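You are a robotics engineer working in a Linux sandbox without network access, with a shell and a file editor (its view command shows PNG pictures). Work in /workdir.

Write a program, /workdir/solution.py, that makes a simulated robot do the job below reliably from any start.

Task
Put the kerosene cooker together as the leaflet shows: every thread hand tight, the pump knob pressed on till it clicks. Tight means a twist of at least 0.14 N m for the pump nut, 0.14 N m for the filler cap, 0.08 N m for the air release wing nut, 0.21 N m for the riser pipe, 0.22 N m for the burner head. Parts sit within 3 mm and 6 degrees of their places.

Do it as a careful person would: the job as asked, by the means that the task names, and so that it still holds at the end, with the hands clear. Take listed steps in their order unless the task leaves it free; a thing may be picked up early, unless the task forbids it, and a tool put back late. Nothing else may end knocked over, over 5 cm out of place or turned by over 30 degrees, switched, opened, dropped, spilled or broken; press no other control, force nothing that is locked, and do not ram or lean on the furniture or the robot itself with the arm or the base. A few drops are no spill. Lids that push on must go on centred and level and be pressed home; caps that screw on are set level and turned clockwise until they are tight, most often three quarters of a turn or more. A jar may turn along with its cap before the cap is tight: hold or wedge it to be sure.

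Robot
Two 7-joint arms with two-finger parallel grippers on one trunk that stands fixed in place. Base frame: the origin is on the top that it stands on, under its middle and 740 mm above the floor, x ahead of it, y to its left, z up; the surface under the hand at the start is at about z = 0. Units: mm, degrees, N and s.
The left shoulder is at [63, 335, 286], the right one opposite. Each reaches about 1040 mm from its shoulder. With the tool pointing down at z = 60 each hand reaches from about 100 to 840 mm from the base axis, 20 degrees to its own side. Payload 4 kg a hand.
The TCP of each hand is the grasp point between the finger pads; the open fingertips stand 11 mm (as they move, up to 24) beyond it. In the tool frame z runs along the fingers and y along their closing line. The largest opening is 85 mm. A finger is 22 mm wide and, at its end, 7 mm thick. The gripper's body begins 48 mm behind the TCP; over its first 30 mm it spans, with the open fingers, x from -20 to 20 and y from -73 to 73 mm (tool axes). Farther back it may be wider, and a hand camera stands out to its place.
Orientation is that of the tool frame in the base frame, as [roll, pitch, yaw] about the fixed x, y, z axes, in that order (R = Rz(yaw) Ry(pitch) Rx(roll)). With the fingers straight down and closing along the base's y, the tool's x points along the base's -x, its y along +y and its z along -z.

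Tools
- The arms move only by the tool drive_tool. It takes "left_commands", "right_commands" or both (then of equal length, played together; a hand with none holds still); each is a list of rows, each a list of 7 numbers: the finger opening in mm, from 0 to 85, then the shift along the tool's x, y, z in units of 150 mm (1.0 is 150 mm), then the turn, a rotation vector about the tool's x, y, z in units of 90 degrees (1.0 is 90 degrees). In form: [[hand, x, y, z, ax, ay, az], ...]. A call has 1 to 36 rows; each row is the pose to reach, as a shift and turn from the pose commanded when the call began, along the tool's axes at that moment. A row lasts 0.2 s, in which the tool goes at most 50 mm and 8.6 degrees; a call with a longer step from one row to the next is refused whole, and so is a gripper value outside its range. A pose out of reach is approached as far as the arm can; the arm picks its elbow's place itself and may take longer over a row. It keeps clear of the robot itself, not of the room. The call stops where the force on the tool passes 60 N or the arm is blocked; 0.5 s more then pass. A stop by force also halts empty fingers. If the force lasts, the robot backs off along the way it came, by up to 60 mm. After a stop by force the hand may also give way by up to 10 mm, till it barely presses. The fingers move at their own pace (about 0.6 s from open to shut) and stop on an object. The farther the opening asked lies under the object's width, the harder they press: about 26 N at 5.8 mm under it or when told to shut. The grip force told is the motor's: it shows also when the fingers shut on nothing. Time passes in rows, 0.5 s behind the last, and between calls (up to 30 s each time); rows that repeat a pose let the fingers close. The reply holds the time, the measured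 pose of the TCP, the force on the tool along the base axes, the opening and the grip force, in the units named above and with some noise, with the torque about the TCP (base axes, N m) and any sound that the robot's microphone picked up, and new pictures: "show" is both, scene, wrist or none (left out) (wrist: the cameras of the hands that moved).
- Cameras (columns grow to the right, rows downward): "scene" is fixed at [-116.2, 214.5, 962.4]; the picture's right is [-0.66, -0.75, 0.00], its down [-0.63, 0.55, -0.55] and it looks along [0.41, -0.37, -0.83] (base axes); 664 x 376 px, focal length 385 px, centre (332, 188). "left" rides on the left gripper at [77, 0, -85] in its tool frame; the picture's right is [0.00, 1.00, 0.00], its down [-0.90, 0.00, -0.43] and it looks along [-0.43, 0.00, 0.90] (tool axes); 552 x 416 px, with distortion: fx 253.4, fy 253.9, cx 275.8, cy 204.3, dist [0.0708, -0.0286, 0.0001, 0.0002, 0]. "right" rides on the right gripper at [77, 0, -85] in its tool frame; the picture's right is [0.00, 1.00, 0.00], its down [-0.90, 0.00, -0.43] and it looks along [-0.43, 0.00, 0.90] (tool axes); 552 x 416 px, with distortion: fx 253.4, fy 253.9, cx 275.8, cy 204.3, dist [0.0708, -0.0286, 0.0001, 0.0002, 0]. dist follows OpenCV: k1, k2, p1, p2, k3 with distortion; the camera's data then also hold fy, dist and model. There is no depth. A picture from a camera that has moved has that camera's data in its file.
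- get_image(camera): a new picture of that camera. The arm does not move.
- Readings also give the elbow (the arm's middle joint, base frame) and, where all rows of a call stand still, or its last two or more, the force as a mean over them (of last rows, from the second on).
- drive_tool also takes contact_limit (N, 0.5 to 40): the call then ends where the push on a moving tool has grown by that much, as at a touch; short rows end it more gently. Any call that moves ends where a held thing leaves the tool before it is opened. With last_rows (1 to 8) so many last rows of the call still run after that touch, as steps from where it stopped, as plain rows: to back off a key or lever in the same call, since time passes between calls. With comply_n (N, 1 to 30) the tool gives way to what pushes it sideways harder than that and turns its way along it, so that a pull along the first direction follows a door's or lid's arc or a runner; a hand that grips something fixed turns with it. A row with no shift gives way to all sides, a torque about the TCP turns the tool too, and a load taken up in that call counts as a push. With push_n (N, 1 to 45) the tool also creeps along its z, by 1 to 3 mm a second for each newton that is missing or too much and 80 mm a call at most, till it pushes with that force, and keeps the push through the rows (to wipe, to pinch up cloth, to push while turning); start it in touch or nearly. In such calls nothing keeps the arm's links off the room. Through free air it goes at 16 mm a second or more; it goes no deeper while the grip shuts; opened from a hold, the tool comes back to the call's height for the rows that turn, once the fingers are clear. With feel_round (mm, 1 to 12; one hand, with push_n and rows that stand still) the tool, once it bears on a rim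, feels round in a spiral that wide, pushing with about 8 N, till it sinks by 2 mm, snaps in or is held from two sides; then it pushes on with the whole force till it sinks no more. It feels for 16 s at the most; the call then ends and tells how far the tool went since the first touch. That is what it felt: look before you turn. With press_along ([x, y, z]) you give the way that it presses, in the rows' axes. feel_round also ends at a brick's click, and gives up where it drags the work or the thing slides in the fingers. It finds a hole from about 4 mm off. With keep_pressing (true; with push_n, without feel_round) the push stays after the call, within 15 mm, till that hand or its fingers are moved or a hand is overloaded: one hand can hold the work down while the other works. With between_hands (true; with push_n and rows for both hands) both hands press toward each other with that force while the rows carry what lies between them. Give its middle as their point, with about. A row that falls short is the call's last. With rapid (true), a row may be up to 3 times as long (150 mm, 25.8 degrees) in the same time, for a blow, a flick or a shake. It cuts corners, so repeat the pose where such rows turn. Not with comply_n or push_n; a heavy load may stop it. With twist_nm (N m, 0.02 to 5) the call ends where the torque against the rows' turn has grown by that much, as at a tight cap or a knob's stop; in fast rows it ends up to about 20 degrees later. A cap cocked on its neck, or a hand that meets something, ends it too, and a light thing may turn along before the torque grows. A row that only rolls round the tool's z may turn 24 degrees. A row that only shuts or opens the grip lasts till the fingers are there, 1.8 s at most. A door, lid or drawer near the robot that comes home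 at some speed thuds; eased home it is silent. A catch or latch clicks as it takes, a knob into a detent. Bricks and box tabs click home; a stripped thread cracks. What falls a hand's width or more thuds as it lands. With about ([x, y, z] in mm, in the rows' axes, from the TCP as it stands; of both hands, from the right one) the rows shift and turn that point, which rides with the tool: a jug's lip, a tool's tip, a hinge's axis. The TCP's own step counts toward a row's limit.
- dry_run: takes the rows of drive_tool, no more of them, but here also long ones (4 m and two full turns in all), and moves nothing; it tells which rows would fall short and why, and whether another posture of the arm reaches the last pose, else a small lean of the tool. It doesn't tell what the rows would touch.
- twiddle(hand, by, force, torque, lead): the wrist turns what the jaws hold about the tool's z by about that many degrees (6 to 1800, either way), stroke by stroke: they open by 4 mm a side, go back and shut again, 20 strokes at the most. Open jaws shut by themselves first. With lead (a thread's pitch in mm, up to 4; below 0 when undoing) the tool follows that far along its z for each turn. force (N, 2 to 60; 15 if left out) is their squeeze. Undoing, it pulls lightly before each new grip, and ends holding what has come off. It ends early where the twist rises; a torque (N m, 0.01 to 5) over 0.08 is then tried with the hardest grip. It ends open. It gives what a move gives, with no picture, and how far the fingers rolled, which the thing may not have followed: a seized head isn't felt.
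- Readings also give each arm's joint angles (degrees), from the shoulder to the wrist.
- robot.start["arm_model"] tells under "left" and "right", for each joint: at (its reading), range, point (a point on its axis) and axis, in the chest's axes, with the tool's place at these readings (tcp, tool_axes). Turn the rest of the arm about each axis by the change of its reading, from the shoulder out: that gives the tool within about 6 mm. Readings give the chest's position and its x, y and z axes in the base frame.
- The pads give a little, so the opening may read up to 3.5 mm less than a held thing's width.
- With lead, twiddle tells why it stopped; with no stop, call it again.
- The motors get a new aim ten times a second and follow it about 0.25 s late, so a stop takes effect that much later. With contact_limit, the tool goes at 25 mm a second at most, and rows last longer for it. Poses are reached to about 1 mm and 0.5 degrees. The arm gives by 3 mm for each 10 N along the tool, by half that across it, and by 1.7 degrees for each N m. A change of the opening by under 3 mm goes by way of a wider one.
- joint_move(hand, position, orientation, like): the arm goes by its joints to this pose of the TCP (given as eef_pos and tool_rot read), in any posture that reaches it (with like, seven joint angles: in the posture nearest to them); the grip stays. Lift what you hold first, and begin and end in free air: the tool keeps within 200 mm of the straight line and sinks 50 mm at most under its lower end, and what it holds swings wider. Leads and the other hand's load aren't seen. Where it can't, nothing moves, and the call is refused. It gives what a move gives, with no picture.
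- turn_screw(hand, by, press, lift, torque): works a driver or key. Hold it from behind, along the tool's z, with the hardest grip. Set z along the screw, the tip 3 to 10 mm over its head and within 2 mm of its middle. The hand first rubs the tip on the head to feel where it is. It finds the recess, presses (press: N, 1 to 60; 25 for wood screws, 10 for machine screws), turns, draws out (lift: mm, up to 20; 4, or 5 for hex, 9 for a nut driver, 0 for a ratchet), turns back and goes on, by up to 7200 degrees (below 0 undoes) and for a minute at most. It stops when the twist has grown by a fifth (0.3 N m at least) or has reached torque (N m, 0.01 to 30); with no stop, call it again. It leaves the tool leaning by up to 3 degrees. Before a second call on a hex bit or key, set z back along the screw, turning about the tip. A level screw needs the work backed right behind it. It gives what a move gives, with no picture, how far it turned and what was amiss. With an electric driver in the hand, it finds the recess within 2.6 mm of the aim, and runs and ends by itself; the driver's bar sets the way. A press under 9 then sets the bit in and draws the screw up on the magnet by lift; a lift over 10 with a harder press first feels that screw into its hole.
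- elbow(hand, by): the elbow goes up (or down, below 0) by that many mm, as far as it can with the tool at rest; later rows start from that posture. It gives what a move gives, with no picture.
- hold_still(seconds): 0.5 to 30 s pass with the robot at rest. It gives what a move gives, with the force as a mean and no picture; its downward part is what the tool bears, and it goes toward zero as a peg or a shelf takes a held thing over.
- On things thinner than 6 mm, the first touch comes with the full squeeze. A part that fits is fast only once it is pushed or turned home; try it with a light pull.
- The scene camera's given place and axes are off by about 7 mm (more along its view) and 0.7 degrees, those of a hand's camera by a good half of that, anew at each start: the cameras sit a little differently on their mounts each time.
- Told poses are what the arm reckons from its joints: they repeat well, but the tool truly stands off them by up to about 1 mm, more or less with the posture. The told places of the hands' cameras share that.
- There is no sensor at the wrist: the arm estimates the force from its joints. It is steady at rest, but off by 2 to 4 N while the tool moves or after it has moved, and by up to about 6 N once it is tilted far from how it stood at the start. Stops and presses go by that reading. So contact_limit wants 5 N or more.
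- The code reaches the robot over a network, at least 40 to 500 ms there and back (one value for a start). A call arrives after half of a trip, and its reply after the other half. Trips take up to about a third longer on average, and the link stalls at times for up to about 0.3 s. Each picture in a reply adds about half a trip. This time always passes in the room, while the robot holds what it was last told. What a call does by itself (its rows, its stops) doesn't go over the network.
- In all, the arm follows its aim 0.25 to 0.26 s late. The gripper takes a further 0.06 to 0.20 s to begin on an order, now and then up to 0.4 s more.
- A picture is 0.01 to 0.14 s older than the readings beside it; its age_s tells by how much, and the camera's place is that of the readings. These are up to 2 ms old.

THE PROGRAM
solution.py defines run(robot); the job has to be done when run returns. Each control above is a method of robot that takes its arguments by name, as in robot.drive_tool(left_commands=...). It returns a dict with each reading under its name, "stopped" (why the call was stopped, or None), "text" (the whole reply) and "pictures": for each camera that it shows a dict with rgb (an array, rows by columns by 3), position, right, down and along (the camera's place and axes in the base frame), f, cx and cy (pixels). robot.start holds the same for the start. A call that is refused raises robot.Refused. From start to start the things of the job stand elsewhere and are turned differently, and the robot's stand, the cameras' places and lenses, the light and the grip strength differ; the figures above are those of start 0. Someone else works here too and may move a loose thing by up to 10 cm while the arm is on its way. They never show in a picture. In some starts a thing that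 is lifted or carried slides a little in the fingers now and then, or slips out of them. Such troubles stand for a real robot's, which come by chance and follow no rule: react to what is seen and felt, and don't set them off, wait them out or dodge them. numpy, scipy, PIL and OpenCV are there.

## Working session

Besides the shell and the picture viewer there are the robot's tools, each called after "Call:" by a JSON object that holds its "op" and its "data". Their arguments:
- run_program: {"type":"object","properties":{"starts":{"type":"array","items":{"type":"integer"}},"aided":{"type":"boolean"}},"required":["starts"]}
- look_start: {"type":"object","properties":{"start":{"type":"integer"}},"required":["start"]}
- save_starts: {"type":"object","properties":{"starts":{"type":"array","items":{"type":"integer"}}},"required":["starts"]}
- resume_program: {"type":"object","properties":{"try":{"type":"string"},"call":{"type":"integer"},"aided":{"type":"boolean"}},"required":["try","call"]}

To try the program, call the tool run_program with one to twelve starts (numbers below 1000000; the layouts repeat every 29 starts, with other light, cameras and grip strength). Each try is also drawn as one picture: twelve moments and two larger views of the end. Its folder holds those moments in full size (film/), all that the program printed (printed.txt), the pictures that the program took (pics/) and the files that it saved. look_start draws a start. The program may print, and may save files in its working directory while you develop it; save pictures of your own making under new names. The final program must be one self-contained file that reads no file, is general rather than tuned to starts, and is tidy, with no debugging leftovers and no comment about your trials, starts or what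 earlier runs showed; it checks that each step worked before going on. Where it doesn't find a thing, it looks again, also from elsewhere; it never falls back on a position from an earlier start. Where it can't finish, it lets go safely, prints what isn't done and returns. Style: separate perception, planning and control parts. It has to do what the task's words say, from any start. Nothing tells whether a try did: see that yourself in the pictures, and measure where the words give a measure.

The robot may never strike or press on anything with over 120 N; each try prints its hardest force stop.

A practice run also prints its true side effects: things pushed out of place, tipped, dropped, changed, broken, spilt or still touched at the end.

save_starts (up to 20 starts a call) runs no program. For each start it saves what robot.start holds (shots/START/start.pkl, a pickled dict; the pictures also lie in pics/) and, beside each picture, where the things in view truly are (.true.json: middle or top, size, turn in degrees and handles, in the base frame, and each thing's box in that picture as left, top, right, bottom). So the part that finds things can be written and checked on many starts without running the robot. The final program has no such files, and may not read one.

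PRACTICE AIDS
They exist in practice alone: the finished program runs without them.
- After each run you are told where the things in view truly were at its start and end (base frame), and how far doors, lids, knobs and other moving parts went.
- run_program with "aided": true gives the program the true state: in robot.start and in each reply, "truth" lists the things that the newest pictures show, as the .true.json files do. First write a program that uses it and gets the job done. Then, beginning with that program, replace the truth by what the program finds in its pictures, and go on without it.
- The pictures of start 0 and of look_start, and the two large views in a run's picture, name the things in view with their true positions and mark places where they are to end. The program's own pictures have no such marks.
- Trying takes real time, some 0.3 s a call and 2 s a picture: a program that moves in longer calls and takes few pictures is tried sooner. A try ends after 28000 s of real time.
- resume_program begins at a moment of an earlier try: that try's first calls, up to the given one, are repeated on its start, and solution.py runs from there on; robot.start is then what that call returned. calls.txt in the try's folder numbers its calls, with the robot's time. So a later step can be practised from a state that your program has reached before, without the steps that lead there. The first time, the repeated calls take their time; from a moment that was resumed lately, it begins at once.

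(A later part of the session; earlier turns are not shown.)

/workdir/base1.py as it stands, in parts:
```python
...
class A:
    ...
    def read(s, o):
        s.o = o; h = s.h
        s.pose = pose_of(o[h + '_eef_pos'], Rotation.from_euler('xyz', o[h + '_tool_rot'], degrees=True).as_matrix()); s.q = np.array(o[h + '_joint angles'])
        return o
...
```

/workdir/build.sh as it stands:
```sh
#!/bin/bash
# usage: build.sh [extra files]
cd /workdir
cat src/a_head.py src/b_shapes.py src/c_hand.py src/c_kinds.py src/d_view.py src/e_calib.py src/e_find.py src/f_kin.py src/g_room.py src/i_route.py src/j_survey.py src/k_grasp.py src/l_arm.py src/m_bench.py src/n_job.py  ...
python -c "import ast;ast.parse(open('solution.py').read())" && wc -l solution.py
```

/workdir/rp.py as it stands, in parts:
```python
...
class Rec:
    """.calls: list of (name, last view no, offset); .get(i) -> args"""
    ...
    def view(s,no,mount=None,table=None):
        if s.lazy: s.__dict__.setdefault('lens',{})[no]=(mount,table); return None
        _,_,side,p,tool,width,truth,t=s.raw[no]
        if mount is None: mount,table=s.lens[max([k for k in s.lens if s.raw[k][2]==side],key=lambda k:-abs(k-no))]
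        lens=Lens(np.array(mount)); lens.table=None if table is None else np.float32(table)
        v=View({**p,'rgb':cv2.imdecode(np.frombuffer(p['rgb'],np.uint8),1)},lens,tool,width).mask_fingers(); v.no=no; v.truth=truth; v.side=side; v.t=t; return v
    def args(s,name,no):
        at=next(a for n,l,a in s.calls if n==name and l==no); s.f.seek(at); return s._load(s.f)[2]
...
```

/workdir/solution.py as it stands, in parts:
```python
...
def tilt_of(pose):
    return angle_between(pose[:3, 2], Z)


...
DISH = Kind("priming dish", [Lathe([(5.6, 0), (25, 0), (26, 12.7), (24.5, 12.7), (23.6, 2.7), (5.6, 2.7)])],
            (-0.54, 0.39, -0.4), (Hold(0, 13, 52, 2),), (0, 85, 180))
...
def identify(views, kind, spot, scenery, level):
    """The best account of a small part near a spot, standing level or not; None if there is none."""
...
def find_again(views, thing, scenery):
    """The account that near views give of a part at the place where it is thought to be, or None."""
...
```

Call:
{"op": "resume_program", "data": {"try": "031_start126", "call": 427}}

```text
start 126: the program ran to its end; ended at 1278 s after 42 calls; force stops 0; side effects: none; picture: runs/032_start126/film.png
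truly, at the start (base frame, mm): cooker tank middle [327.0, -436.0, 57.0], turned 176.0 degrees; fibre washer middle [169.0, -587.0, 18.0], turned -90.0 degrees; priming dish middle [182.0, -416.0, 7.0], turned 145.0 degrees; inner burner cap middle [88.0, -578.0, 11.0], turned -71.0 degrees; outer burner cap middle [255.0, -777.0, 23.0], turned 133.0 degrees; cooker leg middle [125.0, -33.0, 106.0], turned -99.0 degrees; cooker leg middle [117.0, -84.0, 106.0], turned -99.0 degrees; cooker leg middle [108.0, -135.0, 106.0], turned -99.0 degrees; cooker leg middle [100.0, -187.0, 106.0], turned -99.0 degrees; pan support middle [354.0, -164.0, 11.0], turned 38.0 degrees; pump nut middle [61.0, -716.0, 8.0], turned -179.0 degrees; pump knob middle [81.0, -630.0, 13.0], turned -16.0 degrees; filler cap middle [66.0, -422.0, 9.0], turned 83.0 degrees; air release wing nut middle [296.0, -853.0, 14.0], turned -13.0 degrees; riser pipe middle [290.0, -577.0, 40.0], turned -147.0 degrees; burner head middle [368.0, -807.0, 34.0], turned -135.0 degrees
truly, at the end (base frame, mm): cooker tank middle [327.0, -435.0, 57.0], turned 176.0 degrees; pump plunger middle [273.0, -431.0, 118.0], turned -132.0 degrees; inner burner cap middle [88.0, -578.0, 11.0], turned -71.0 degrees; outer burner cap middle [255.0, -777.0, 23.0], turned 133.0 degrees; cooker leg middle [125.0, -33.0, 106.0], turned -99.0 degrees; cooker leg middle [117.0, -84.0, 106.0], turned -99.0 degrees; cooker leg middle [108.0, -135.0, 106.0], turned -99.0 degrees; cooker leg middle [100.0, -187.0, 106.0], turned -99.0 degrees; pan support middle [354.0, -164.0, 11.0], turned 38.0 degrees; pump nut middle [273.0, -431.0, 112.0], turned 7.0 degrees; filler cap middle [381.0, -438.0, 95.0], turned -77.0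 degrees; riser pipe middle [327.0, -435.0, 120.0], turned -74.0 degrees; burner head middle [368.0, -807.0, 34.0], turned -135.0 degrees; tiffin leaflet middle [629.0, 490.0, 133.0], turned -90.0 degrees; pickle cup middle [369.0, 340.0, 16.0], turned -90.0 degrees; spoon rest middle [450.0, 225.0, 7.0], turned -90.0 degrees
```

```bash
cd /workdir; cat runs/032_start126/log.txt | cut -c1-200
```

```text
   0.0 #0 pid 31592 /workdir/runs/032_start126 06:58:21
1163.3 #396 == priming dish cpu 2 mem 130 06:58:21
1163.3 #396   plan ('R', np.float64(2.0), 'lean 0', None) 0.4s
1171.5 #397   went right [ 167.7 -715.5  150.2] 1 tres 0.0 [-72.  24.   3. 109.  -2.  48.   2.]
1173.8 #399   find_again v74 ming dish q0.62 n140 [ 168.7 -716.1   14.3] t180.0 moved [ 1.  -0.6 -0.1]  0.4s
1173.8 #399   followed ming dish q0.62 n140 [ 168.7 -716.1   14.3] t180.0 1
1173.8 #399   plan ('R', np.float64(15.7), 'lean 122', (array([ 275.5, -646.8,   32.9]), 85)) 9.7s
1192.6 #400   went right [ 281.6 -716.1   92.9] 1 tres 0.0 [ -37.   65.    4.   66.   30.   98. -149.]
1194.4 #402   find_again v75 ming dish q0.60 n279 [ 168.6 -716.1   14.3] t180.0 moved [-0.1  0.1  0. ]  0.6s
1194.4 #402   followed ming dish q0.60 n279 [ 168.6 -716.1   14.3] t180.0 2
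1197.5 #404   find_again v76 ming dish q0.57 n472 [ 168.7 -716.1   14.2] t180.0 moved [ 0.1 -0.  -0.1]  1.0s
1197.5 #404   followed ming dish q0.57 n472 [ 168.7 -716.1   14.2] t180.0 3
1201.3 #405   probe 10 False left 0.3 part  [-1.5, -1.4, -0.3]
1204.5 #407   lifted 52.1 28.4 [-1.8  0.  13.6]
1204.5 #407 SETBACK the right arm refused a move (it found no way there; nothing moved) None call<swing<follow<travel<approach<set_down
1211.1 #408   went right [ 283.8 -642.    87.7] 1 tres 0.0 [-59.  52. -47. 106.  61.  83.  10.]
1212.1 #409   find_in_hand v77 q0.60 n215 d[-0.2  0.1 -0.3] r[-0. -0. -0.] at [ 269.7 -650.4   78.7]  0.3s
1215.8 #411   probe 6 True left 7.9 part [ 276.  -646.5   34.3] [-1.4, -0.2, -0.7]
1219.1 #413   plan ('R', np.float64(9.4), 'lean 35', (array([  10., -680.,    0.]), 0)) 2.2s
1232.3 #416   went right [ 174.8 -704.9  117.8] 1 tres 0.0 [-101.   48.   -2.   95.  -36.   77.  151.]
1234.4 #418   find_again v78 ming dish q0.65 n201 [ 295.1 -630.6   14.3] t0.0 moved [ 25.1  19.4 -19.1]  0.3s
1234.4 #418   followed ming dish q0.65 n201 [ 295.1 -630.6   14.3] t0.0 1
1234.4 #418   plan ('R', np.float64(2.1), 'lean 0', None) 1.1s
1244.2 #419   went right [ 295.1 -630.6  150.2] 1 tres 0.0 [-51.  21.   2. 112.  -1.  46.   9.]
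1246.1 #421   find_again v79 ming dish q0.69 n433 [ 295.  -630.4   14.4] t0.0 moved [-0.1  0.2  0. ]  0.1s
1246.1 #421   followed ming dish q0.69 n433 [ 295.  -630.4   14.4] t0.0 2
1248.7 #423   find_again v80 ming dish q0.72 n762 [ 295.3 -630.3   14.2] t0.0 moved [ 0.3  0.1 -0.2]  0.2s
1248.7 #423   followed ming dish q0.72 n762 [ 295.3 -630.3   14.2] t0.0 3
1252.0 #424   probe 10 False left 0.1 part  [-0.2, 1.4, -0.1]
1255.6 #426   lifted 52.1 27.9 [-0.4 -0.  22.4]
1260.4 #428   went right [ 327.1 -434.7  199.5] 2 tres 0.0 [-24.   6.  -2. 123.   0.  52.   2.]
1261.4 #429   find_in_hand v81 q0.75 n350 d[ 0.5 -0.1  0.2] r[ 0. -0.  0.] at [ 326.7 -435.3  183.3]  0.4s
1261.4 #429   find_cooker v81 q0.64 n610 d[-0.2 -0.  -0. ] at [ 326.5 -434.6    0.1] 176.1  0.1s
1264.3 #431   find_in_hand v82 q0.74 n350 d[0. 0. 0.] r[ 0. -0. -0.] at [ 327.1 -434.1  165.5]  0.4s
1264.3 #431   find_cooker v82 q0.65 n636 d[0.3 0.  0. ] at [ 326.8 -434.6    0.1] 176.1  0.1s
1268.9 #433   probe 6 True left 6.3 part [ 326.9 -434.5  138.5] [-1.0, 0.8, 0.5]
1272.6 #436   find_cooker v83 q0.67 n664 d[-0.3  0.4  0. ] at [ 326.5 -434.2    0.1] 176.1  0.1s
1272.6 #436   find_on_cooker v83 ming dish q0.71 n309 [ 326.8 -434.6  145.1] t0.3 d[ 0.3 -0.3 -0.4]  0.1s
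1272.6 #436 DONE priming dish
1277.4 #437   went right [ -17.5 -619.8  335. ] 1 tres 0.0 [-97.  -1.   8. 103.   0.  79.   0.]
1277.4 #437 END cpu 21 07:00:16
```

```bash
cd /workdir; cat > c27.py <<'E'
import sys
exec(open('rp.py').read())
run=sys.argv[1]; R=Rec(run)
no=R.nos('find_again')
log=open('runs/'+run+'/log.txt').read().split('\n')
nos=sorted({int(l.split('find_again v')[1].split()[0]) for l in log if 'find_again v' in l and 'ming dish' in l})
first=None
for no in nos[:7]:
    views,thing,sc=R.args('find_again',no)
    if thing.kind is not DISH: continue
    t=find_again(views,thing,sc); first=first or (t,sc); print(run,no,'was t%.0f'%tilt_of(thing.pose),'q%.2f t%.0f'%(t.quality,tilt_of(t.pose)),t.middle,flush=True)
vs=[R.view(k) for k in range(nos[0])]
t=identify(vs,DISH,first[0].middle,first[1],False); print('survey','q%.2f t%.0f'%(t.quality,tilt_of(t.pose)),t.middle)
E
(timeout 100 python c27.py 028_start116 > /tmp/a.txt 2>&1) & timeout 100 python c27.py 028_start128 > /tmp/b.txt 2>&1; wait; cat /tmp/a.txt /tmp/b.txt; ./build.sh; awk 'length>120' solution.py | wc -l; python -m pyflakes solution.py 2>&1 | head; grep -n "open(\|pickle\|devcfg" solution.py; sed -n 1,40p solution.py
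```

```text
028_start116 26 was t24 q0.52 t26 [ 483.39 -527.95   13.22]
028_start116 27 was t24 q0.55 t24 [ 483.75 -528.3    13.9 ]
028_start116 77 was t24 q0.51 t24 [ 484.02 -528.46   13.25]
028_start116 78 was t24 q0.48 t24 [ 484.   -528.52   13.02]
028_start116 80 was t0 q0.49 t0 [ 602.58 -510.13    6.32]
028_start116 81 was t0 q0.51 t0 [ 602.16 -510.52    6.2 ]
survey q0.55 t24 [ 484.01 -527.91   14.28]
028_start128 25 was t17 q0.51 t16 [ 497.23 -233.97   10.55]
028_start128 26 was t17 q0.49 t16 [ 497.39 -233.59   10.72]
028_start128 27 was t17 q0.52 t12 [ 496.69 -233.66   11.21]
028_start128 66 was t12 q0.53 t12 [ 496.7  -233.62   11.08]
028_start128 67 was t12 q0.50 t11 [ 496.65 -233.64   10.76]
028_start128 69 was t0 q0.46 t0 [ 591.2  -339.3     6.28]
028_start128 70 was t0 q0.46 t0 [ 591.27 -339.61    6.15]
survey q0.51 t14 [ 495.98 -233.49   10.59]
2768 solution.py
0
python3.13: No module named pyflakes
1202:        spots = [cell for _, cell in peaks if is_open(cell)]
"""Assemble the kerosene cooker of the leaflet with a two-armed robot.

Models      the shapes and colours of the hand and the parts, and the steps of the leaflet.
Perception  finds things by fitting those models to the edges and colours in the pictures of the hands' cameras.
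Planning    chooses viewpoints, grips and routes that keep clear of all that is known and all that is unseen.
Control     moves the arms, checks every step by sight and by feel, and after a setback looks again and starts over.
"""
import copy
import itertools
import math
from dataclasses import dataclass
from functools import cached_property, lru_cache

import cv2
import numpy as np
from scipy import ndimage
from scipy.spatial import ConvexHull, cKDTree
from scipy.spatial.distance import cdist
from scipy.spatial.transform import Rotation

# =============================================================================
# Geometry (mm and degrees; a pose is a 4 x 4 matrix)
# =============================================================================

X, Y, Z = np.eye(3)


def unit(v):
    v = np.asarray(v, float)
    return v / np.maximum(np.linalg.norm(v, axis=-1, keepdims=True), 1e-9)


def pose_of(position=(0, 0, 0), axes=np.eye(3)):
    pose = np.eye(4)
    pose[:3, :3], pose[:3, 3] = axes, position
    return pose


def shift(x=0.0, y=0.0, z=0.0):
    return pose_of((x, y, z))
```

```bash
cd /workdir; mkdir -p old/src_033; cp src/* old/src_033; cp solution.py old/solution_033.py; md5sum solution.py
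```

```text
b3a7abdc0c7efa4392dfdde1b8147f8f  solution.py
```

Call:
{"op": "run_program", "data": {"starts": [132,133,134,135,136,137,138,139,140,141,142,143]}}

```text
start 132: the program ran to its end; ended at 1392 s after 577 calls; force stops 0; side effects: none; picture: runs/033_start132/film.png
truly, at the start (base frame, mm): cooker tank middle [318.0, -112.0, 57.0], turned 4.0 degrees; fibre washer middle [207.0, -280.0, 18.0], turned -90.0 degrees; priming dish middle [381.0, -457.0, 15.0], turned -162.0 degrees; inner burner cap middle [160.0, -293.0, 16.0], turned -92.0 degrees; outer burner cap middle [303.0, -522.0, 19.0], turned -36.0 degrees; cooker leg middle [167.0, 237.0, 106.0], turned -99.0 degrees; cooker leg middle [159.0, 186.0, 106.0], turned -99.0 degrees; cooker leg middle [151.0, 135.0, 106.0], turned -99.0 degrees; cooker leg middle [142.0, 83.0, 106.0], turned -99.0 degrees; pan support middle [431.0, 193.0, 11.0], turned -87.0 degrees; pump nut middle [515.0, -557.0, 8.0], turned -100.0 degrees; pump knob middle [536.0, -352.0, 13.0], turned -17.0 degrees; filler cap middle [433.0, -323.0, 17.0], turned 81.0 degrees; air release wing nut middle [537.0, -284.0, 14.0], turned -71.0 degrees; riser pipe middle [287.0, -244.0, 40.0], turned -18.0 degrees; burner head middle [582.0, -459.0, 26.0], turned -126.0 degrees
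truly, at the end (base frame, mm): cooker tank middle [317.0, -114.0, 57.0], turned 4.0 degrees; pump plunger middle [370.0, -111.0, 118.0], turned 173.0 degrees; priming dish middle [317.0, -115.0, 145.0], turned -120.0 degrees; inner burner cap middle [316.0, -115.0, 192.0], turned -86.0 degrees; outer burner cap middle [317.0, -114.0, 196.0], turned 62.0 degrees; cooker leg middle [390.0, -178.0, 130.0], turned -155.0 degrees; cooker leg middle [244.0, -51.0, 130.0], turned -110.0 degrees; cooker leg middle [253.0, -187.0, 130.0], turned -139.0 degrees; cooker leg middle [381.0, -41.0, 130.0], turned -130.0 degrees; pan support middle [316.0, -115.0, 227.0], turned -176.0 degrees; pump nut middle [371.0, -111.0, 112.0], turned 83.0 degrees; pump knob middle [370.0, -111.0, 162.0], turned 46.0 degrees; filler cap middle [263.0, -118.0, 95.0], turned -108.0 degrees; air release wing nut middle [321.0, -170.0, 100.0], turned 124.0 degrees; riser pipe middle [317.0, -114.0, 120.0], turned 88.0 degrees; burner head middle [317.0, -114.0, 168.0], turned 129.0 degrees
fibre washer: done
pump plunger: done
air release wing nut: done
filler cap: done
pump nut: done
pump knob: done
riser pipe: done
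priming dish: done
burner head: it isn't where it was seen
burner head: done
inner burner cap: done
outer burner cap: done
cooker leg: done
cooker leg: done
cooker leg: done
cooker leg: done
pan support: done

start 133: the program ran to its end; ended at 2964 s after 908 calls; force stops 0; side effects: none; picture: runs/033_start133/film.png
truly, at the start (base frame, mm): cooker tank middle [321.0, 0.0, 57.0], turned -90.0 degrees; pump plunger middle [251.0, 184.0, 46.0], turned -91.0 degrees; fibre washer middle [255.0, -150.0, 18.0], turned -92.0 degrees; priming dish middle [482.0, -436.0, 7.0], turned 177.0 degrees; inner burner cap middle [196.0, -153.0, 13.0], turned 83.0 degrees; outer burner cap middle [101.0, 64.0, 15.0], turned 42.0 degrees; cooker leg middle [256.0, 392.0, 106.0], turned -91.0 degrees; cooker leg middle [255.0, 340.0, 106.0], turned -91.0 degrees; cooker leg middle [254.0, 288.0, 106.0], turned -91.0 degrees; cooker leg middle [253.0, 236.0, 106.0], turned -91.0 degrees; pan support middle [425.0, 253.0, 11.0], turned -8.0 degrees; pump nut middle [375.0, -303.0, 16.0], turned 131.0 degrees; pump knob middle [172.0, -287.0, 13.0], turned 52.0 degrees; filler cap middle [475.0, -144.0, 17.0], turned 119.0 degrees; air release wing nut middle [446.0, -298.0, 22.0], turned 51.0 degrees; riser pipe middle [484.0, -373.0, 40.0], turned -149.0 degrees
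truly, at the end (base frame, mm): cooker tank middle [320.0, 0.0, 57.0], turned -91.0 degrees; pump plunger middle [319.0, -54.0, 118.0], turned -108.0 degrees; priming dish middle [320.0, 1.0, 145.0], turned -127.0 degrees; outer burner cap middle [320.0, 1.0, 196.0], turned 12.0 degrees; cooker leg middle [387.0, -69.0, 130.0], turned 177.0 degrees; cooker leg middle [252.0, 70.0, 130.0], turned 132.0 degrees; cooker leg middle [91.0, 335.0, 6.0], turned 9.0 degrees; cooker leg middle [389.0, 68.0, 130.0], turned -78.0 degrees; pan support middle [425.0, 253.0, 11.0], turned -8.0 degrees; pump nut middle [319.0, -54.0, 112.0], turned -69.0 degrees; pump knob middle [319.0, -54.0, 162.0], turned -24.0 degrees; filler cap middle [320.0, 54.0, 95.0], turned -102.0 degrees; air release wing nut middle [264.0, 1.0, 100.0], turned 150.0 degrees; riser pipe middle [320.0, 0.0, 120.0], turned -33.0 degrees; burner head middle [320.0, 0.0, 168.0], turned -133.0 degrees; pickle cup middle [245.0, 740.0, 16.0], turned -90.0 degrees
fibre washer: done
pump plunger: done
air release wing nut: done
filler cap: done
pump nut: done
pump knob: done
riser pipe: done
priming dish: done
burner head: done
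inner burner cap: done
outer burner cap: it slipped out of the fingers
outer burner cap: done
cooker leg: done
cooker leg: done
cooker leg: it doesn't go on
cooker leg: it isn't where it was seen
cooker leg: done
cooker leg: it isn't where it was seen
cooker leg: there is no way to take it
cooker leg: there is no way to take it
cooker leg: the left arm has no free way
cooker leg: the left arm has no free way
cooker leg: the right arm has no free way
cooker leg: the left arm has no free way
cooker leg: the right arm has no free way
cooker leg: the left arm has no free way
cooker leg: the right arm has no free way
cooker leg: the left arm has no free way
cooker leg: the right arm has no free way
cooker leg: the left arm has no free way
cooker leg: the right arm has no free way
cooker leg: the left arm has no free way
cooker leg: the right arm has no free way
cooker leg: the left arm has no free way
cooker leg: the right arm has no free way
cooker leg: the left arm has no free way
cooker leg: the right arm has no free way
cooker leg: the left arm has no free way
cooker leg: the right arm has no free way
cooker leg: the right arm has no free way
cooker leg: the left arm has no free way
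Stopped: the cooker leg could not be mounted. Not done: cooker leg, pan support.

start 134: the program ran to its end; ended at 1622 s after 692 calls; force stops 0; side effects: none; picture: runs/033_start134/film.png
truly, at the start (base frame, mm): cooker tank middle [276.0, -455.0, 57.0], turned -32.0 degrees; pump plunger middle [176.0, -259.0, 46.0], turned -90.0 degrees; fibre washer middle [216.0, -642.0, 18.0], turned -90.0 degrees; priming dish middle [300.0, -898.0, 7.0], turned 107.0 degrees; inner burner cap middle [430.0, -706.0, 19.0], turned -29.0 degrees; outer burner cap middle [286.0, -678.0, 23.0], turned 41.0 degrees; cooker leg middle [177.0, -51.0, 106.0], turned -90.0 degrees; cooker leg middle [177.0, -103.0, 106.0], turned -90.0 degrees; cooker leg middle [177.0, -155.0, 106.0], turned -90.0 degrees; cooker leg middle [177.0, -207.0, 106.0], turned -90.0 degrees; pan support middle [390.0, -180.0, 11.0], turned -176.0 degrees; pump nut middle [429.0, -838.0, 16.0], turned -23.0 degrees; pump knob middle [125.0, -587.0, 13.0], turned -84.0 degrees; filler cap middle [116.0, -495.0, 9.0], turned -130.0 degrees; air release wing nut middle [465.0, -538.0, 14.0], turned -111.0 degrees; riser pipe middle [450.0, -396.0, 32.0], turned -13.0 degrees
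truly, at the end (base frame, mm): cooker tank middle [276.0, -454.0, 57.0], turned -32.0 degrees; pump plunger middle [322.0, -483.0, 118.0], turned -85.0 degrees; priming dish middle [277.0, -455.0, 145.0], turned 155.0 degrees; outer burner cap middle [277.0, -454.0, 196.0], turned 70.0 degrees; cooker leg middle [371.0, -433.0, 130.0], turned 177.0 degrees; cooker leg middle [182.0, -476.0, 130.0], turned 163.0 degrees; cooker leg middle [298.0, -549.0, 130.0], turned 95.0 degrees; cooker leg middle [255.0, -360.0, 130.0], turned 148.0 degrees; pan support middle [276.0, -454.0, 227.0], turned 148.0 degrees; pump nut middle [322.0, -483.0, 112.0], turned 131.0 degrees; pump knob middle [322.0, -483.0, 162.0], turned -41.0 degrees; filler cap middle [231.0, -426.0, 95.0], turned -11.0 degrees; air release wing nut middle [246.0, -502.0, 100.0], turned 48.0 degrees; riser pipe middle [276.0, -454.0, 120.0], turned -5.0 degrees; burner head middle [276.0, -454.0, 168.0], turned -133.0 degrees; locking spoon middle [500.0, 147.0, 13.0], turned -90.0 degrees
fibre washer: done
pump plunger: done
air release wing nut: done
filler cap: done
pump nut: done
pump knob: done
riser pipe: done
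priming dish: done
burner head: done
inner burner cap: done
outer burner cap: done
cooker leg: done
cooker leg: it isn't where it was seen
cooker leg: done
cooker leg: done
cooker leg: it isn't where it was seen
cooker leg: it isn't where it was seen
cooker leg: done
pan support: done

start 135: the program ran to its end; ended at 1357 s after 552 calls; force stops 0; side effects: none; picture: runs/033_start135/film.png
truly, at the start (base frame, mm): cooker tank middle [419.0, -35.0, 57.0], turned 36.0 degrees; pump plunger middle [176.0, 47.0, 46.0], turned -94.0 degrees; fibre washer middle [219.0, -237.0, 18.0], turned -90.0 degrees; priming dish middle [452.0, -197.0, 15.0], turned 89.0 degrees; inner burner cap middle [548.0, -223.0, 11.0], turned -39.0 degrees; outer burner cap middle [373.0, -522.0, 15.0], turned 64.0 degrees; cooker leg middle [192.0, 254.0, 106.0], turned -94.0 degrees; cooker leg middle [188.0, 202.0, 106.0], turned -94.0 degrees; cooker leg middle [184.0, 151.0, 106.0], turned -94.0 degrees; cooker leg middle [180.0, 99.0, 106.0], turned -94.0 degrees; pan support middle [437.0, 229.0, 11.0], turned -93.0 degrees; pump nut middle [217.0, -97.0, 8.0], turned -79.0 degrees; filler cap middle [359.0, -248.0, 17.0], turned 25.0 degrees; air release wing nut middle [144.0, -500.0, 14.0], turned -21.0 degrees; riser pipe middle [214.0, -306.0, 40.0], turned -149.0 degrees; burner head middle [285.0, -394.0, 34.0], turned 49.0 degrees
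truly, at the end (base frame, mm): cooker tank middle [417.0, -36.0, 57.0], turned 35.0 degrees; pump plunger middle [461.0, -5.0, 118.0], turned -90.0 degrees; fibre washer middle [417.0, -36.0, 87.0], turned -130.0 degrees; priming dish middle [417.0, -36.0, 145.0], turned 152.0 degrees; inner burner cap middle [417.0, -36.0, 192.0], turned -12.0 degrees; outer burner cap middle [417.0, -36.0, 196.0], turned 130.0 degrees; cooker leg middle [513.0, -52.0, 130.0], turned -134.0 degrees; cooker leg middle [401.0, -131.0, 130.0], turned -134.0 degrees; cooker leg middle [434.0, 60.0, 130.0], turned -119.0 degrees; cooker leg middle [322.0, -19.0, 130.0], turned -119.0 degrees; pan support middle [416.0, -36.0, 227.0], turned -55.0 degrees; pump nut middle [461.0, -5.0, 112.0], turned 17.0 degrees; pump knob middle [461.0, -5.0, 162.0], turned -175.0 degrees; filler cap middle [373.0, -67.0, 95.0], turned 166.0 degrees; air release wing nut middle [449.0, -81.0, 100.0], turned 125.0 degrees; riser pipe middle [417.0, -36.0, 120.0], turned -9.0 degrees
fibre washer: done
pump plunger: done
air release wing nut: done
filler cap: done
pump nut: done
pump knob: done
riser pipe: done
priming dish: done
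burner head: done
inner burner cap: it isn't where it was seen
inner burner cap: done
outer burner cap: done
cooker leg: done
cooker leg: done
cooker leg: done
cooker leg: done
pan support: done

start 136: the program ran to its end; ended at 1453 s after 578 calls; force stops 0; side effects: none; picture: runs/033_start136/film.png
truly, at the start (base frame, mm): cooker tank middle [398.0, 37.0, 57.0], turned 16.0 degrees; pump plunger middle [236.0, 199.0, 46.0], turned -80.0 degrees; fibre washer middle [219.0, -137.0, 18.0], turned -90.0 degrees; priming dish middle [379.0, -308.0, 15.0], turned -29.0 degrees; outer burner cap middle [290.0, -424.0, 15.0], turned -101.0 degrees; cooker leg middle [199.0, 404.0, 106.0], turned -80.0 degrees; cooker leg middle [208.0, 353.0, 106.0], turned -80.0 degrees; cooker leg middle [218.0, 301.0, 106.0], turned -80.0 degrees; cooker leg middle [227.0, 250.0, 106.0], turned -80.0 degrees; pan support middle [428.0, 315.0, 11.0], turned 103.0 degrees; pump nut middle [441.0, -186.0, 16.0], turned -28.0 degrees; pump knob middle [377.0, -426.0, 13.0], turned -27.0 degrees; filler cap middle [478.0, -112.0, 17.0], turned -4.0 degrees; air release wing nut middle [221.0, -19.0, 14.0], turned -18.0 degrees; riser pipe middle [213.0, -412.0, 32.0], turned -160.0 degrees; burner head middle [467.0, -260.0, 34.0], turned -84.0 degrees
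truly, at the end (base frame, mm): cooker tank middle [398.0, 37.0, 57.0], turned 16.0 degrees; pump plunger middle [449.0, 51.0, 118.0], turned -78.0 degrees; priming dish middle [398.0, 36.0, 145.0], turned 20.0 degrees; outer burner cap middle [398.0, 36.0, 196.0], turned -33.0 degrees; cooker leg middle [445.0, 121.0, 130.0], turned -179.0 degrees; cooker leg middle [313.0, 84.0, 130.0], turned 176.0 degrees; cooker leg middle [351.0, -48.0, 130.0], turned -153.0 degrees; cooker leg middle [483.0, -11.0, 130.0], turned -94.0 degrees; pan support middle [398.0, 36.0, 227.0], turned 16.0 degrees; pump nut middle [450.0, 51.0, 112.0], turned 122.0 degrees; pump knob middle [449.0, 51.0, 162.0], turned 35.0 degrees; filler cap middle [346.0, 22.0, 95.0], turned 150.0 degrees; air release wing nut middle [413.0, -17.0, 100.0], turned 46.0 degrees; riser pipe middle [398.0, 37.0, 120.0], turned -58.0 degrees; burner head middle [398.0, 37.0, 168.0], turned 81.0 degrees; cup lid middle [419.0, 529.0, 10.0], turned -90.0 degrees
fibre washer: done
pump plunger: done
air release wing nut: done
filler cap: done
pump nut: done
pump knob: done
riser pipe: done
priming dish: done
burner head: done
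inner burner cap: done
outer burner cap: done
cooker leg: done
cooker leg: done
cooker leg: done
cooker leg: done
pan support: done

start 137: the program ran to its end; ended at 1355 s after 541 calls; force stops 0; side effects: none; picture: runs/033_start137/film.png
truly, at the start (base frame, mm): cooker tank middle [479.0, 94.0, 57.0], turned 166.0 degrees; pump plunger middle [587.0, 243.0, 46.0], turned -174.0 degrees; fibre washer middle [313.0, 131.0, 18.0], turned 180.0 degrees; priming dish middle [186.0, 109.0, 15.0], turned 13.0 degrees; inner burner cap middle [278.0, 215.0, 11.0], turned 93.0 degrees; outer burner cap middle [481.0, -68.0, 15.0], turned 6.0 degrees; cooker leg middle [794.0, 264.0, 106.0], turned -174.0 degrees; cooker leg middle [742.0, 259.0, 106.0], turned -174.0 degrees; cooker leg middle [691.0, 253.0, 106.0], turned -174.0 degrees; cooker leg middle [639.0, 248.0, 106.0], turned -174.0 degrees; pan support middle [751.0, -2.0, 11.0], turned -83.0 degrees; pump nut middle [107.0, -33.0, 16.0], turned -16.0 degrees; pump knob middle [239.0, 316.0, 13.0], turned 11.0 degrees; filler cap middle [235.0, -86.0, 17.0], turned 12.0 degrees; air release wing nut middle [137.0, 27.0, 22.0], turned -38.0 degrees; riser pipe middle [299.0, 68.0, 40.0], turned 65.0 degrees
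truly, at the end (base frame, mm): cooker tank middle [479.0, 94.0, 57.0], turned 166.0 degrees; pump plunger middle [426.0, 107.0, 118.0], turned -159.0 degrees; priming dish middle [480.0, 95.0, 145.0], turned -44.0 degrees; outer burner cap middle [479.0, 94.0, 196.0], turned 6.0 degrees; cooker leg middle [562.0, 144.0, 130.0], turned 172.0 degrees; cooker leg middle [529.0, 11.0, 130.0], turned 164.0 degrees; cooker leg middle [429.0, 177.0, 130.0], turned 158.0 degrees; cooker leg middle [396.0, 44.0, 130.0], turned 156.0 degrees; pan support middle [478.0, 94.0, 227.0], turned -14.0 degrees; pump nut middle [427.0, 107.0, 112.0], turned 141.0 degrees; pump knob middle [426.0, 107.0, 162.0], turned -17.0 degrees; filler cap middle [532.0, 81.0, 95.0], turned 116.0 degrees; air release wing nut middle [493.0, 148.0, 100.0], turned -34.0 degrees; riser pipe middle [479.0, 94.0, 120.0], turned 29.0 degrees; burner head middle [479.0, 94.0, 168.0], turned -78.0 degrees; cooker leaflet middle [612.0, -296.0, 133.0], turned -169.0 degrees
fibre washer: done
pump plunger: done
air release wing nut: it isn't where it was seen
air release wing nut: done
filler cap: done
pump nut: done
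pump knob: done
riser pipe: done
priming dish: done
burner head: done
inner burner cap: done
outer burner cap: done
cooker leg: done
cooker leg: done
cooker leg: done
cooker leg: done
pan support: done

start 138: the program ran to its end; ended at 1384 s after 524 calls; force stops 0; side effects: none; picture: runs/033_start138/film.png
truly, at the start (base frame, mm): cooker tank middle [363.0, -228.0, 57.0], turned -174.0 degrees; fibre washer middle [219.0, -437.0, 18.0], turned -90.0 degrees; priming dish middle [187.0, -254.0, 7.0], turned 145.0 degrees; inner burner cap middle [199.0, -647.0, 19.0], turned 39.0 degrees; outer burner cap middle [504.0, -287.0, 15.0], turned 112.0 degrees; cooker leg middle [214.0, 36.0, 106.0], turned -111.0 degrees; cooker leg middle [196.0, -12.0, 106.0], turned -111.0 degrees; cooker leg middle [177.0, -61.0, 106.0], turned -111.0 degrees; cooker leg middle [158.0, -109.0, 106.0], turned -111.0 degrees; pan support middle [408.0, 27.0, 11.0], turned -176.0 degrees; pump nut middle [205.0, -333.0, 8.0], turned -4.0 degrees; pump knob middle [314.0, -569.0, 21.0], turned 63.0 degrees; filler cap middle [474.0, -428.0, 17.0], turned -47.0 degrees; air release wing nut middle [87.0, -561.0, 14.0], turned 128.0 degrees; riser pipe middle [559.0, -450.0, 32.0], turned 26.0 degrees; burner head middle [632.0, -622.0, 26.0], turned 3.0 degrees
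truly, at the end (base frame, mm): cooker tank middle [362.0, -226.0, 57.0], turned -175.0 degrees; pump plunger middle [308.0, -230.0, 118.0], turned -66.0 degrees; priming dish middle [362.0, -226.0, 145.0], turned -154.0 degrees; outer burner cap middle [361.0, -225.0, 196.0], turned 162.0 degrees; cooker leg middle [299.0, -300.0, 130.0], turned -166.0 degrees; cooker leg middle [424.0, -151.0, 130.0], turned -151.0 degrees; cooker leg middle [436.0, -288.0, 130.0], turned -166.0 degrees; cooker leg middle [288.0, -163.0, 130.0], turned -136.0 degrees; pan support middle [361.0, -225.0, 227.0], turned -175.0 degrees; pump nut middle [308.0, -230.0, 112.0], turned 129.0 degrees; pump knob middle [308.0, -230.0, 162.0], turned 127.0 degrees; filler cap middle [415.0, -221.0, 95.0], turned 104.0 degrees; air release wing nut middle [357.0, -170.0, 100.0], turned -64.0 degrees; riser pipe middle [362.0, -226.0, 120.0], turned 67.0 degrees; burner head middle [362.0, -226.0, 168.0], turned -167.0 degrees; cup lid middle [332.0, 316.0, 10.0], turned -90.0 degrees
fibre washer: done
pump plunger: done
air release wing nut: done
filler cap: done
pump nut: done
pump knob: done
riser pipe: done
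priming dish: done
burner head: done
inner burner cap: done
outer burner cap: done
cooker leg: done
cooker leg: done
cooker leg: done
cooker leg: done
pan support: done

start 139: the program ran to its end; ended at 1321 s after 539 calls; force stops 0; side effects: none; picture: runs/033_start139/film.png
truly, at the start (base frame, mm): cooker tank middle [404.0, -16.0, 57.0], turned -44.0 degrees; pump plunger middle [182.0, 103.0, 46.0], turned -95.0 degrees; fibre washer middle [196.0, -235.0, 18.0], turned -87.0 degrees; priming dish middle [189.0, -46.0, 7.0], turned -91.0 degrees; inner burner cap middle [436.0, -231.0, 19.0], turned 10.0 degrees; outer burner cap middle [532.0, -424.0, 15.0], turned 41.0 degrees; cooker leg middle [201.0, 311.0, 106.0], turned -95.0 degrees; cooker leg middle [196.0, 259.0, 106.0], turned -95.0 degrees; cooker leg middle [192.0, 207.0, 106.0], turned -95.0 degrees; cooker leg middle [187.0, 155.0, 106.0], turned -95.0 degrees; pan support middle [377.0, 244.0, 11.0], turned 92.0 degrees; pump nut middle [298.0, -427.0, 16.0], turned 77.0 degrees; pump knob middle [452.0, -495.0, 13.0], turned -175.0 degrees; filler cap middle [192.0, -432.0, 17.0], turned 49.0 degrees; air release wing nut middle [183.0, -303.0, 22.0], turned 50.0 degrees; riser pipe middle [290.0, -554.0, 32.0], turned 12.0 degrees
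truly, at the end (base frame, mm): cooker tank middle [404.0, -16.0, 57.0], turned -45.0 degrees; pump plunger middle [442.0, -54.0, 118.0], turned -80.0 degrees; fibre washer middle [404.0, -16.0, 87.0], turned -132.0 degrees; priming dish middle [405.0, -16.0, 145.0], turned -172.0 degrees; outer burner cap middle [404.0, -16.0, 196.0], turned 101.0 degrees; cooker leg middle [501.0, -15.0, 130.0], turned 129.0 degrees; cooker leg middle [403.0, 81.0, 130.0], turned -50.0 degrees; cooker leg middle [307.0, -16.0, 130.0], turned -95.0 degrees; cooker leg middle [404.0, -113.0, 130.0], turned -140.0 degrees; pan support middle [404.0, -17.0, 227.0], turned 45.0 degrees; pump nut middle [442.0, -54.0, 112.0], turned -92.0 degrees; pump knob middle [442.0, -54.0, 162.0], turned -130.0 degrees; filler cap middle [365.0, 22.0, 95.0], turned -125.0 degrees; air release wing nut middle [364.0, -56.0, 100.0], turned 36.0 degrees; riser pipe middle [404.0, -16.0, 120.0], turned 4.0 degrees; burner head middle [404.0, -16.0, 168.0], turned 94.0 degrees
fibre washer: done
pump plunger: done
air release wing nut: done
filler cap: done
pump nut: done
pump knob: done
riser pipe: done
priming dish: done
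burner head: done
inner burner cap: done
outer burner cap: done
cooker leg: done
cooker leg: done
cooker leg: done
cooker leg: done
pan support: it isn't where it was seen
pan support: done

start 140: the program ran to its end; ended at 1408 s after 555 calls; force stops 0; side effects: none; picture: runs/033_start140/film.png
truly, at the start (base frame, mm): cooker tank middle [338.0, 153.0, 57.0], turned 172.0 degrees; pump plunger middle [219.0, 326.0, 46.0], turned -74.0 degrees; fibre washer middle [219.0, -37.0, 18.0], turned -90.0 degrees; priming dish middle [257.0, -138.0, 15.0], turned -177.0 degrees; inner burner cap middle [508.0, 48.0, 11.0], turned 76.0 degrees; cooker leg middle [163.0, 526.0, 106.0], turned -74.0 degrees; cooker leg middle [177.0, 476.0, 106.0], turned -74.0 degrees; cooker leg middle [191.0, 426.0, 106.0], turned -74.0 degrees; cooker leg middle [205.0, 376.0, 106.0], turned -74.0 degrees; pan support middle [448.0, 421.0, 11.0], turned -82.0 degrees; pump nut middle [313.0, -337.0, 8.0], turned 140.0 degrees; pump knob middle [205.0, -334.0, 13.0], turned -13.0 degrees; filler cap middle [200.0, 83.0, 9.0], turned 151.0 degrees; air release wing nut middle [452.0, -228.0, 22.0], turned -124.0 degrees; riser pipe middle [373.0, -192.0, 40.0], turned 116.0 degrees; burner head middle [510.0, -100.0, 20.0], turned 102.0 degrees
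truly, at the end (base frame, mm): cooker tank middle [335.0, 155.0, 57.0], turned 171.0 degrees; pump plunger middle [281.0, 164.0, 118.0], turned -68.0 degrees; priming dish middle [336.0, 155.0, 145.0], turned -152.0 degrees; outer burner cap middle [335.0, 155.0, 196.0], turned -154.0 degrees; cooker leg middle [392.0, 76.0, 130.0], turned -174.0 degrees; cooker leg middle [256.0, 99.0, 130.0], turned 156.0 degrees; cooker leg middle [279.0, 234.0, 130.0], turned -129.0 degrees; cooker leg middle [414.0, 212.0, 130.0], turned -174.0 degrees; pan support middle [335.0, 156.0, 227.0], turned -100.0 degrees; pump nut middle [282.0, 164.0, 112.0], turned -105.0 degrees; pump knob middle [281.0, 164.0, 162.0], turned 16.0 degrees; filler cap middle [388.0, 146.0, 95.0], turned -48.0 degrees; air release wing nut middle [344.0, 210.0, 100.0], turned -29.0 degrees; riser pipe middle [335.0, 155.0, 120.0], turned -165.0 degrees; burner head middle [335.0, 155.0, 168.0], turned 28.0 degrees; rod holder middle [191.0, 426.0, 20.0], turned -74.0 degrees
fibre washer: done
pump plunger: done
air release wing nut: done
filler cap: done
pump nut: done
pump knob: done
riser pipe: done
priming dish: done
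burner head: done
inner burner cap: done
outer burner cap: done
cooker leg: done
cooker leg: done
cooker leg: done
cooker leg: done
pan support: done

start 141: the program ran to its end; ended at 1380 s after 536 calls; force stops 0; side effects: none; picture: runs/033_start141/film.png
truly, at the start (base frame, mm): cooker tank middle [356.0, -442.0, 57.0], turned 77.0 degrees; pump plunger middle [169.0, -303.0, 46.0], turned -86.0 degrees; fibre washer middle [258.0, -684.0, 18.0], turned -90.0 degrees; priming dish middle [501.0, -787.0, 15.0], turned -177.0 degrees; inner burner cap middle [430.0, -775.0, 19.0], turned 84.0 degrees; outer burner cap middle [49.0, -640.0, 15.0], turned 34.0 degrees; cooker leg middle [153.0, -95.0, 106.0], turned -86.0 degrees; cooker leg middle [157.0, -147.0, 106.0], turned -86.0 degrees; cooker leg middle [161.0, -199.0, 106.0], turned -86.0 degrees; cooker leg middle [165.0, -251.0, 106.0], turned -86.0 degrees; pan support middle [406.0, -148.0, 11.0], turned 18.0 degrees; pump nut middle [488.0, -644.0, 16.0], turned -28.0 degrees; pump knob middle [277.0, -590.0, 13.0], turned -109.0 degrees; filler cap middle [420.0, -641.0, 17.0], turned -39.0 degrees; air release wing nut middle [294.0, -759.0, 22.0], turned -45.0 degrees; riser pipe middle [504.0, -401.0, 32.0], turned -54.0 degrees
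truly, at the end (base frame, mm): cooker tank middle [355.0, -441.0, 57.0], turned 75.0 degrees; priming dish middle [356.0, -441.0, 145.0], turned 144.0 degrees; outer burner cap middle [354.0, -440.0, 196.0], turned 109.0 degrees; cooker leg middle [306.0, -357.0, 130.0], turned -161.0 degrees; cooker leg middle [271.0, -489.0, 130.0], turned -176.0 degrees; cooker leg middle [403.0, -525.0, 130.0], turned -175.0 degrees; cooker leg middle [439.0, -392.0, 130.0], turned -86.0 degrees; pan support middle [355.0, -440.0, 227.0], turned -15.0 degrees; pump nut middle [369.0, -388.0, 112.0], turned 108.0 degrees; pump knob middle [368.0, -388.0, 162.0], turned -65.0 degrees; filler cap middle [341.0, -493.0, 95.0], turned 94.0 degrees; air release wing nut middle [409.0, -455.0, 100.0], turned 66.0 degrees; riser pipe middle [355.0, -441.0, 120.0], turned -121.0 degrees; burner head middle [355.0, -441.0, 168.0], turned -126.0 degrees; tiffin frame middle [370.0, 440.0, 102.0], turned -90.0 degrees; pickle cup middle [332.0, 290.0, 16.0], turned -90.0 degrees
fibre washer: done
pump plunger: done
air release wing nut: done
filler cap: done
pump nut: done
pump knob: done
riser pipe: done
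priming dish: done
burner head: done
inner burner cap: done
outer burner cap: done
cooker leg: done
cooker leg: done
cooker leg: done
cooker leg: done
pan support: done

start 142: the program ran to its end; ended at 1360 s after 539 calls; force stops 0; side effects: none; picture: runs/033_start142/film.png
truly, at the start (base frame, mm): cooker tank middle [300.0, -151.0, 57.0], turned 6.0 degrees; pump plunger middle [151.0, 41.0, 46.0], turned -97.0 degrees; fibre washer middle [240.0, -332.0, 18.0], turned -86.0 degrees; priming dish middle [305.0, -316.0, 15.0], turned 110.0 degrees; inner burner cap middle [368.0, -513.0, 19.0], turned 36.0 degrees; outer burner cap middle [548.0, -141.0, 15.0], turned 18.0 degrees; cooker leg middle [176.0, 247.0, 106.0], turned -97.0 degrees; cooker leg middle [170.0, 195.0, 106.0], turned -97.0 degrees; cooker leg middle [163.0, 144.0, 106.0], turned -97.0 degrees; cooker leg middle [157.0, 92.0, 106.0], turned -97.0 degrees; pan support middle [429.0, 140.0, 11.0], turned -101.0 degrees; pump nut middle [311.0, -446.0, 16.0], turned -44.0 degrees; pump knob middle [260.0, -634.0, 13.0], turned -152.0 degrees; air release wing nut middle [269.0, -587.0, 14.0], turned -50.0 degrees; riser pipe middle [476.0, -205.0, 32.0], turned 158.0 degrees; burner head middle [418.0, -398.0, 34.0], turned 41.0 degrees
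truly, at the end (base frame, mm): cooker tank middle [302.0, -151.0, 57.0], turned 6.0 degrees; pump plunger middle [355.0, -145.0, 118.0], turned -101.0 degrees; priming dish middle [302.0, -152.0, 145.0], turned 155.0 degrees; outer burner cap middle [302.0, -151.0, 196.0], turned -96.0 degrees; cooker leg middle [226.0, -90.0, 130.0], turned -91.0 degrees; cooker leg middle [241.0, -227.0, 130.0], turned -135.0 degrees; cooker leg middle [377.0, -211.0, 130.0], turned -151.0 degrees; cooker leg middle [362.0, -75.0, 130.0], turned -135.0 degrees; pan support middle [301.0, -150.0, 227.0], turned -173.0 degrees; pump nut middle [355.0, -145.0, 112.0], turned 132.0 degrees; pump knob middle [355.0, -145.0, 162.0], turned 169.0 degrees; filler cap middle [248.0, -157.0, 95.0], turned 64.0 degrees; air release wing nut middle [308.0, -207.0, 100.0], turned 116.0 degrees; riser pipe middle [302.0, -151.0, 120.0], turned 177.0 degrees; burner head middle [302.0, -151.0, 168.0], turned -135.0 degrees; tiffin frame middle [370.0, 740.0, 102.0], turned -90.0 degrees
fibre washer: done
pump plunger: done
air release wing nut: done
filler cap: done
pump nut: done
pump knob: it isn't where it was seen
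pump knob: done
riser pipe: done
priming dish: done
burner head: done
inner burner cap: done
outer burner cap: done
cooker leg: done
cooker leg: done
cooker leg: done
cooker leg: done
pan support: done

start 143: the program ran to its end; ended at 1311 s after 563 calls; force stops 0; side effects: none; picture: runs/033_start143/film.png
truly, at the start (base frame, mm): cooker tank middle [375.0, -93.0, 57.0], turned -96.0 degrees; pump plunger middle [161.0, -2.0, 46.0], turned -97.0 degrees; fibre washer middle [196.0, -326.0, 18.0], turned -90.0 degrees; priming dish middle [185.0, -533.0, 15.0], turned 17.0 degrees; inner burner cap middle [478.0, -529.0, 14.0], turned 86.0 degrees; outer burner cap middle [168.0, -157.0, 15.0], turned 154.0 degrees; cooker leg middle [185.0, 205.0, 106.0], turned -97.0 degrees; cooker leg middle [179.0, 153.0, 106.0], turned -97.0 degrees; cooker leg middle [173.0, 102.0, 106.0], turned -97.0 degrees; cooker leg middle [167.0, 50.0, 106.0], turned -97.0 degrees; pan support middle [412.0, 150.0, 11.0], turned -100.0 degrees; pump nut middle [512.0, -518.0, 8.0], turned 0.0 degrees; pump knob middle [363.0, -598.0, 13.0], turned 145.0 degrees; filler cap middle [247.0, -345.0, 17.0], turned 125.0 degrees; air release wing nut middle [549.0, -268.0, 14.0], turned -127.0 degrees; riser pipe middle [375.0, -495.0, 40.0], turned -66.0 degrees
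truly, at the end (base frame, mm): cooker tank middle [374.0, -94.0, 57.0], turned -96.0 degrees; pump plunger middle [368.0, -148.0, 118.0], turned -101.0 degrees; priming dish middle [374.0, -94.0, 145.0], turned 116.0 degrees; outer burner cap middle [374.0, -94.0, 196.0], turned 179.0 degrees; cooker leg middle [313.0, -19.0, 130.0], turned -117.0 degrees; cooker leg middle [299.0, -155.0, 130.0], turned -133.0 degrees; cooker leg middle [449.0, -33.0, 130.0], turned -132.0 degrees; cooker leg middle [435.0, -169.0, 130.0], turned -147.0 degrees; pan support middle [374.0, -93.0, 227.0], turned 174.0 degrees; pump nut middle [369.0, -148.0, 112.0], turned -49.0 degrees; pump knob middle [368.0, -148.0, 162.0], turned -145.0 degrees; filler cap middle [380.0, -40.0, 95.0], turned -166.0 degrees; air release wing nut middle [319.0, -88.0, 100.0], turned 134.0 degrees; riser pipe middle [374.0, -94.0, 120.0], turned 77.0 degrees; burner head middle [374.0, -94.0, 168.0], turned 6.0 degrees; locking spoon middle [500.0, 448.0, 13.0], turned -90.0 degrees
fibre washer: done
pump plunger: done
air release wing nut: done
filler cap: it isn't where it was seen
filler cap: done
pump nut: it isn't where it was seen
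pump nut: done
pump knob: done
riser pipe: done
priming dish: done
burner head: done
inner burner cap: done
outer burner cap: done
cooker leg: done
cooker leg: done
cooker leg: done
cooker leg: done
pan support: done
```

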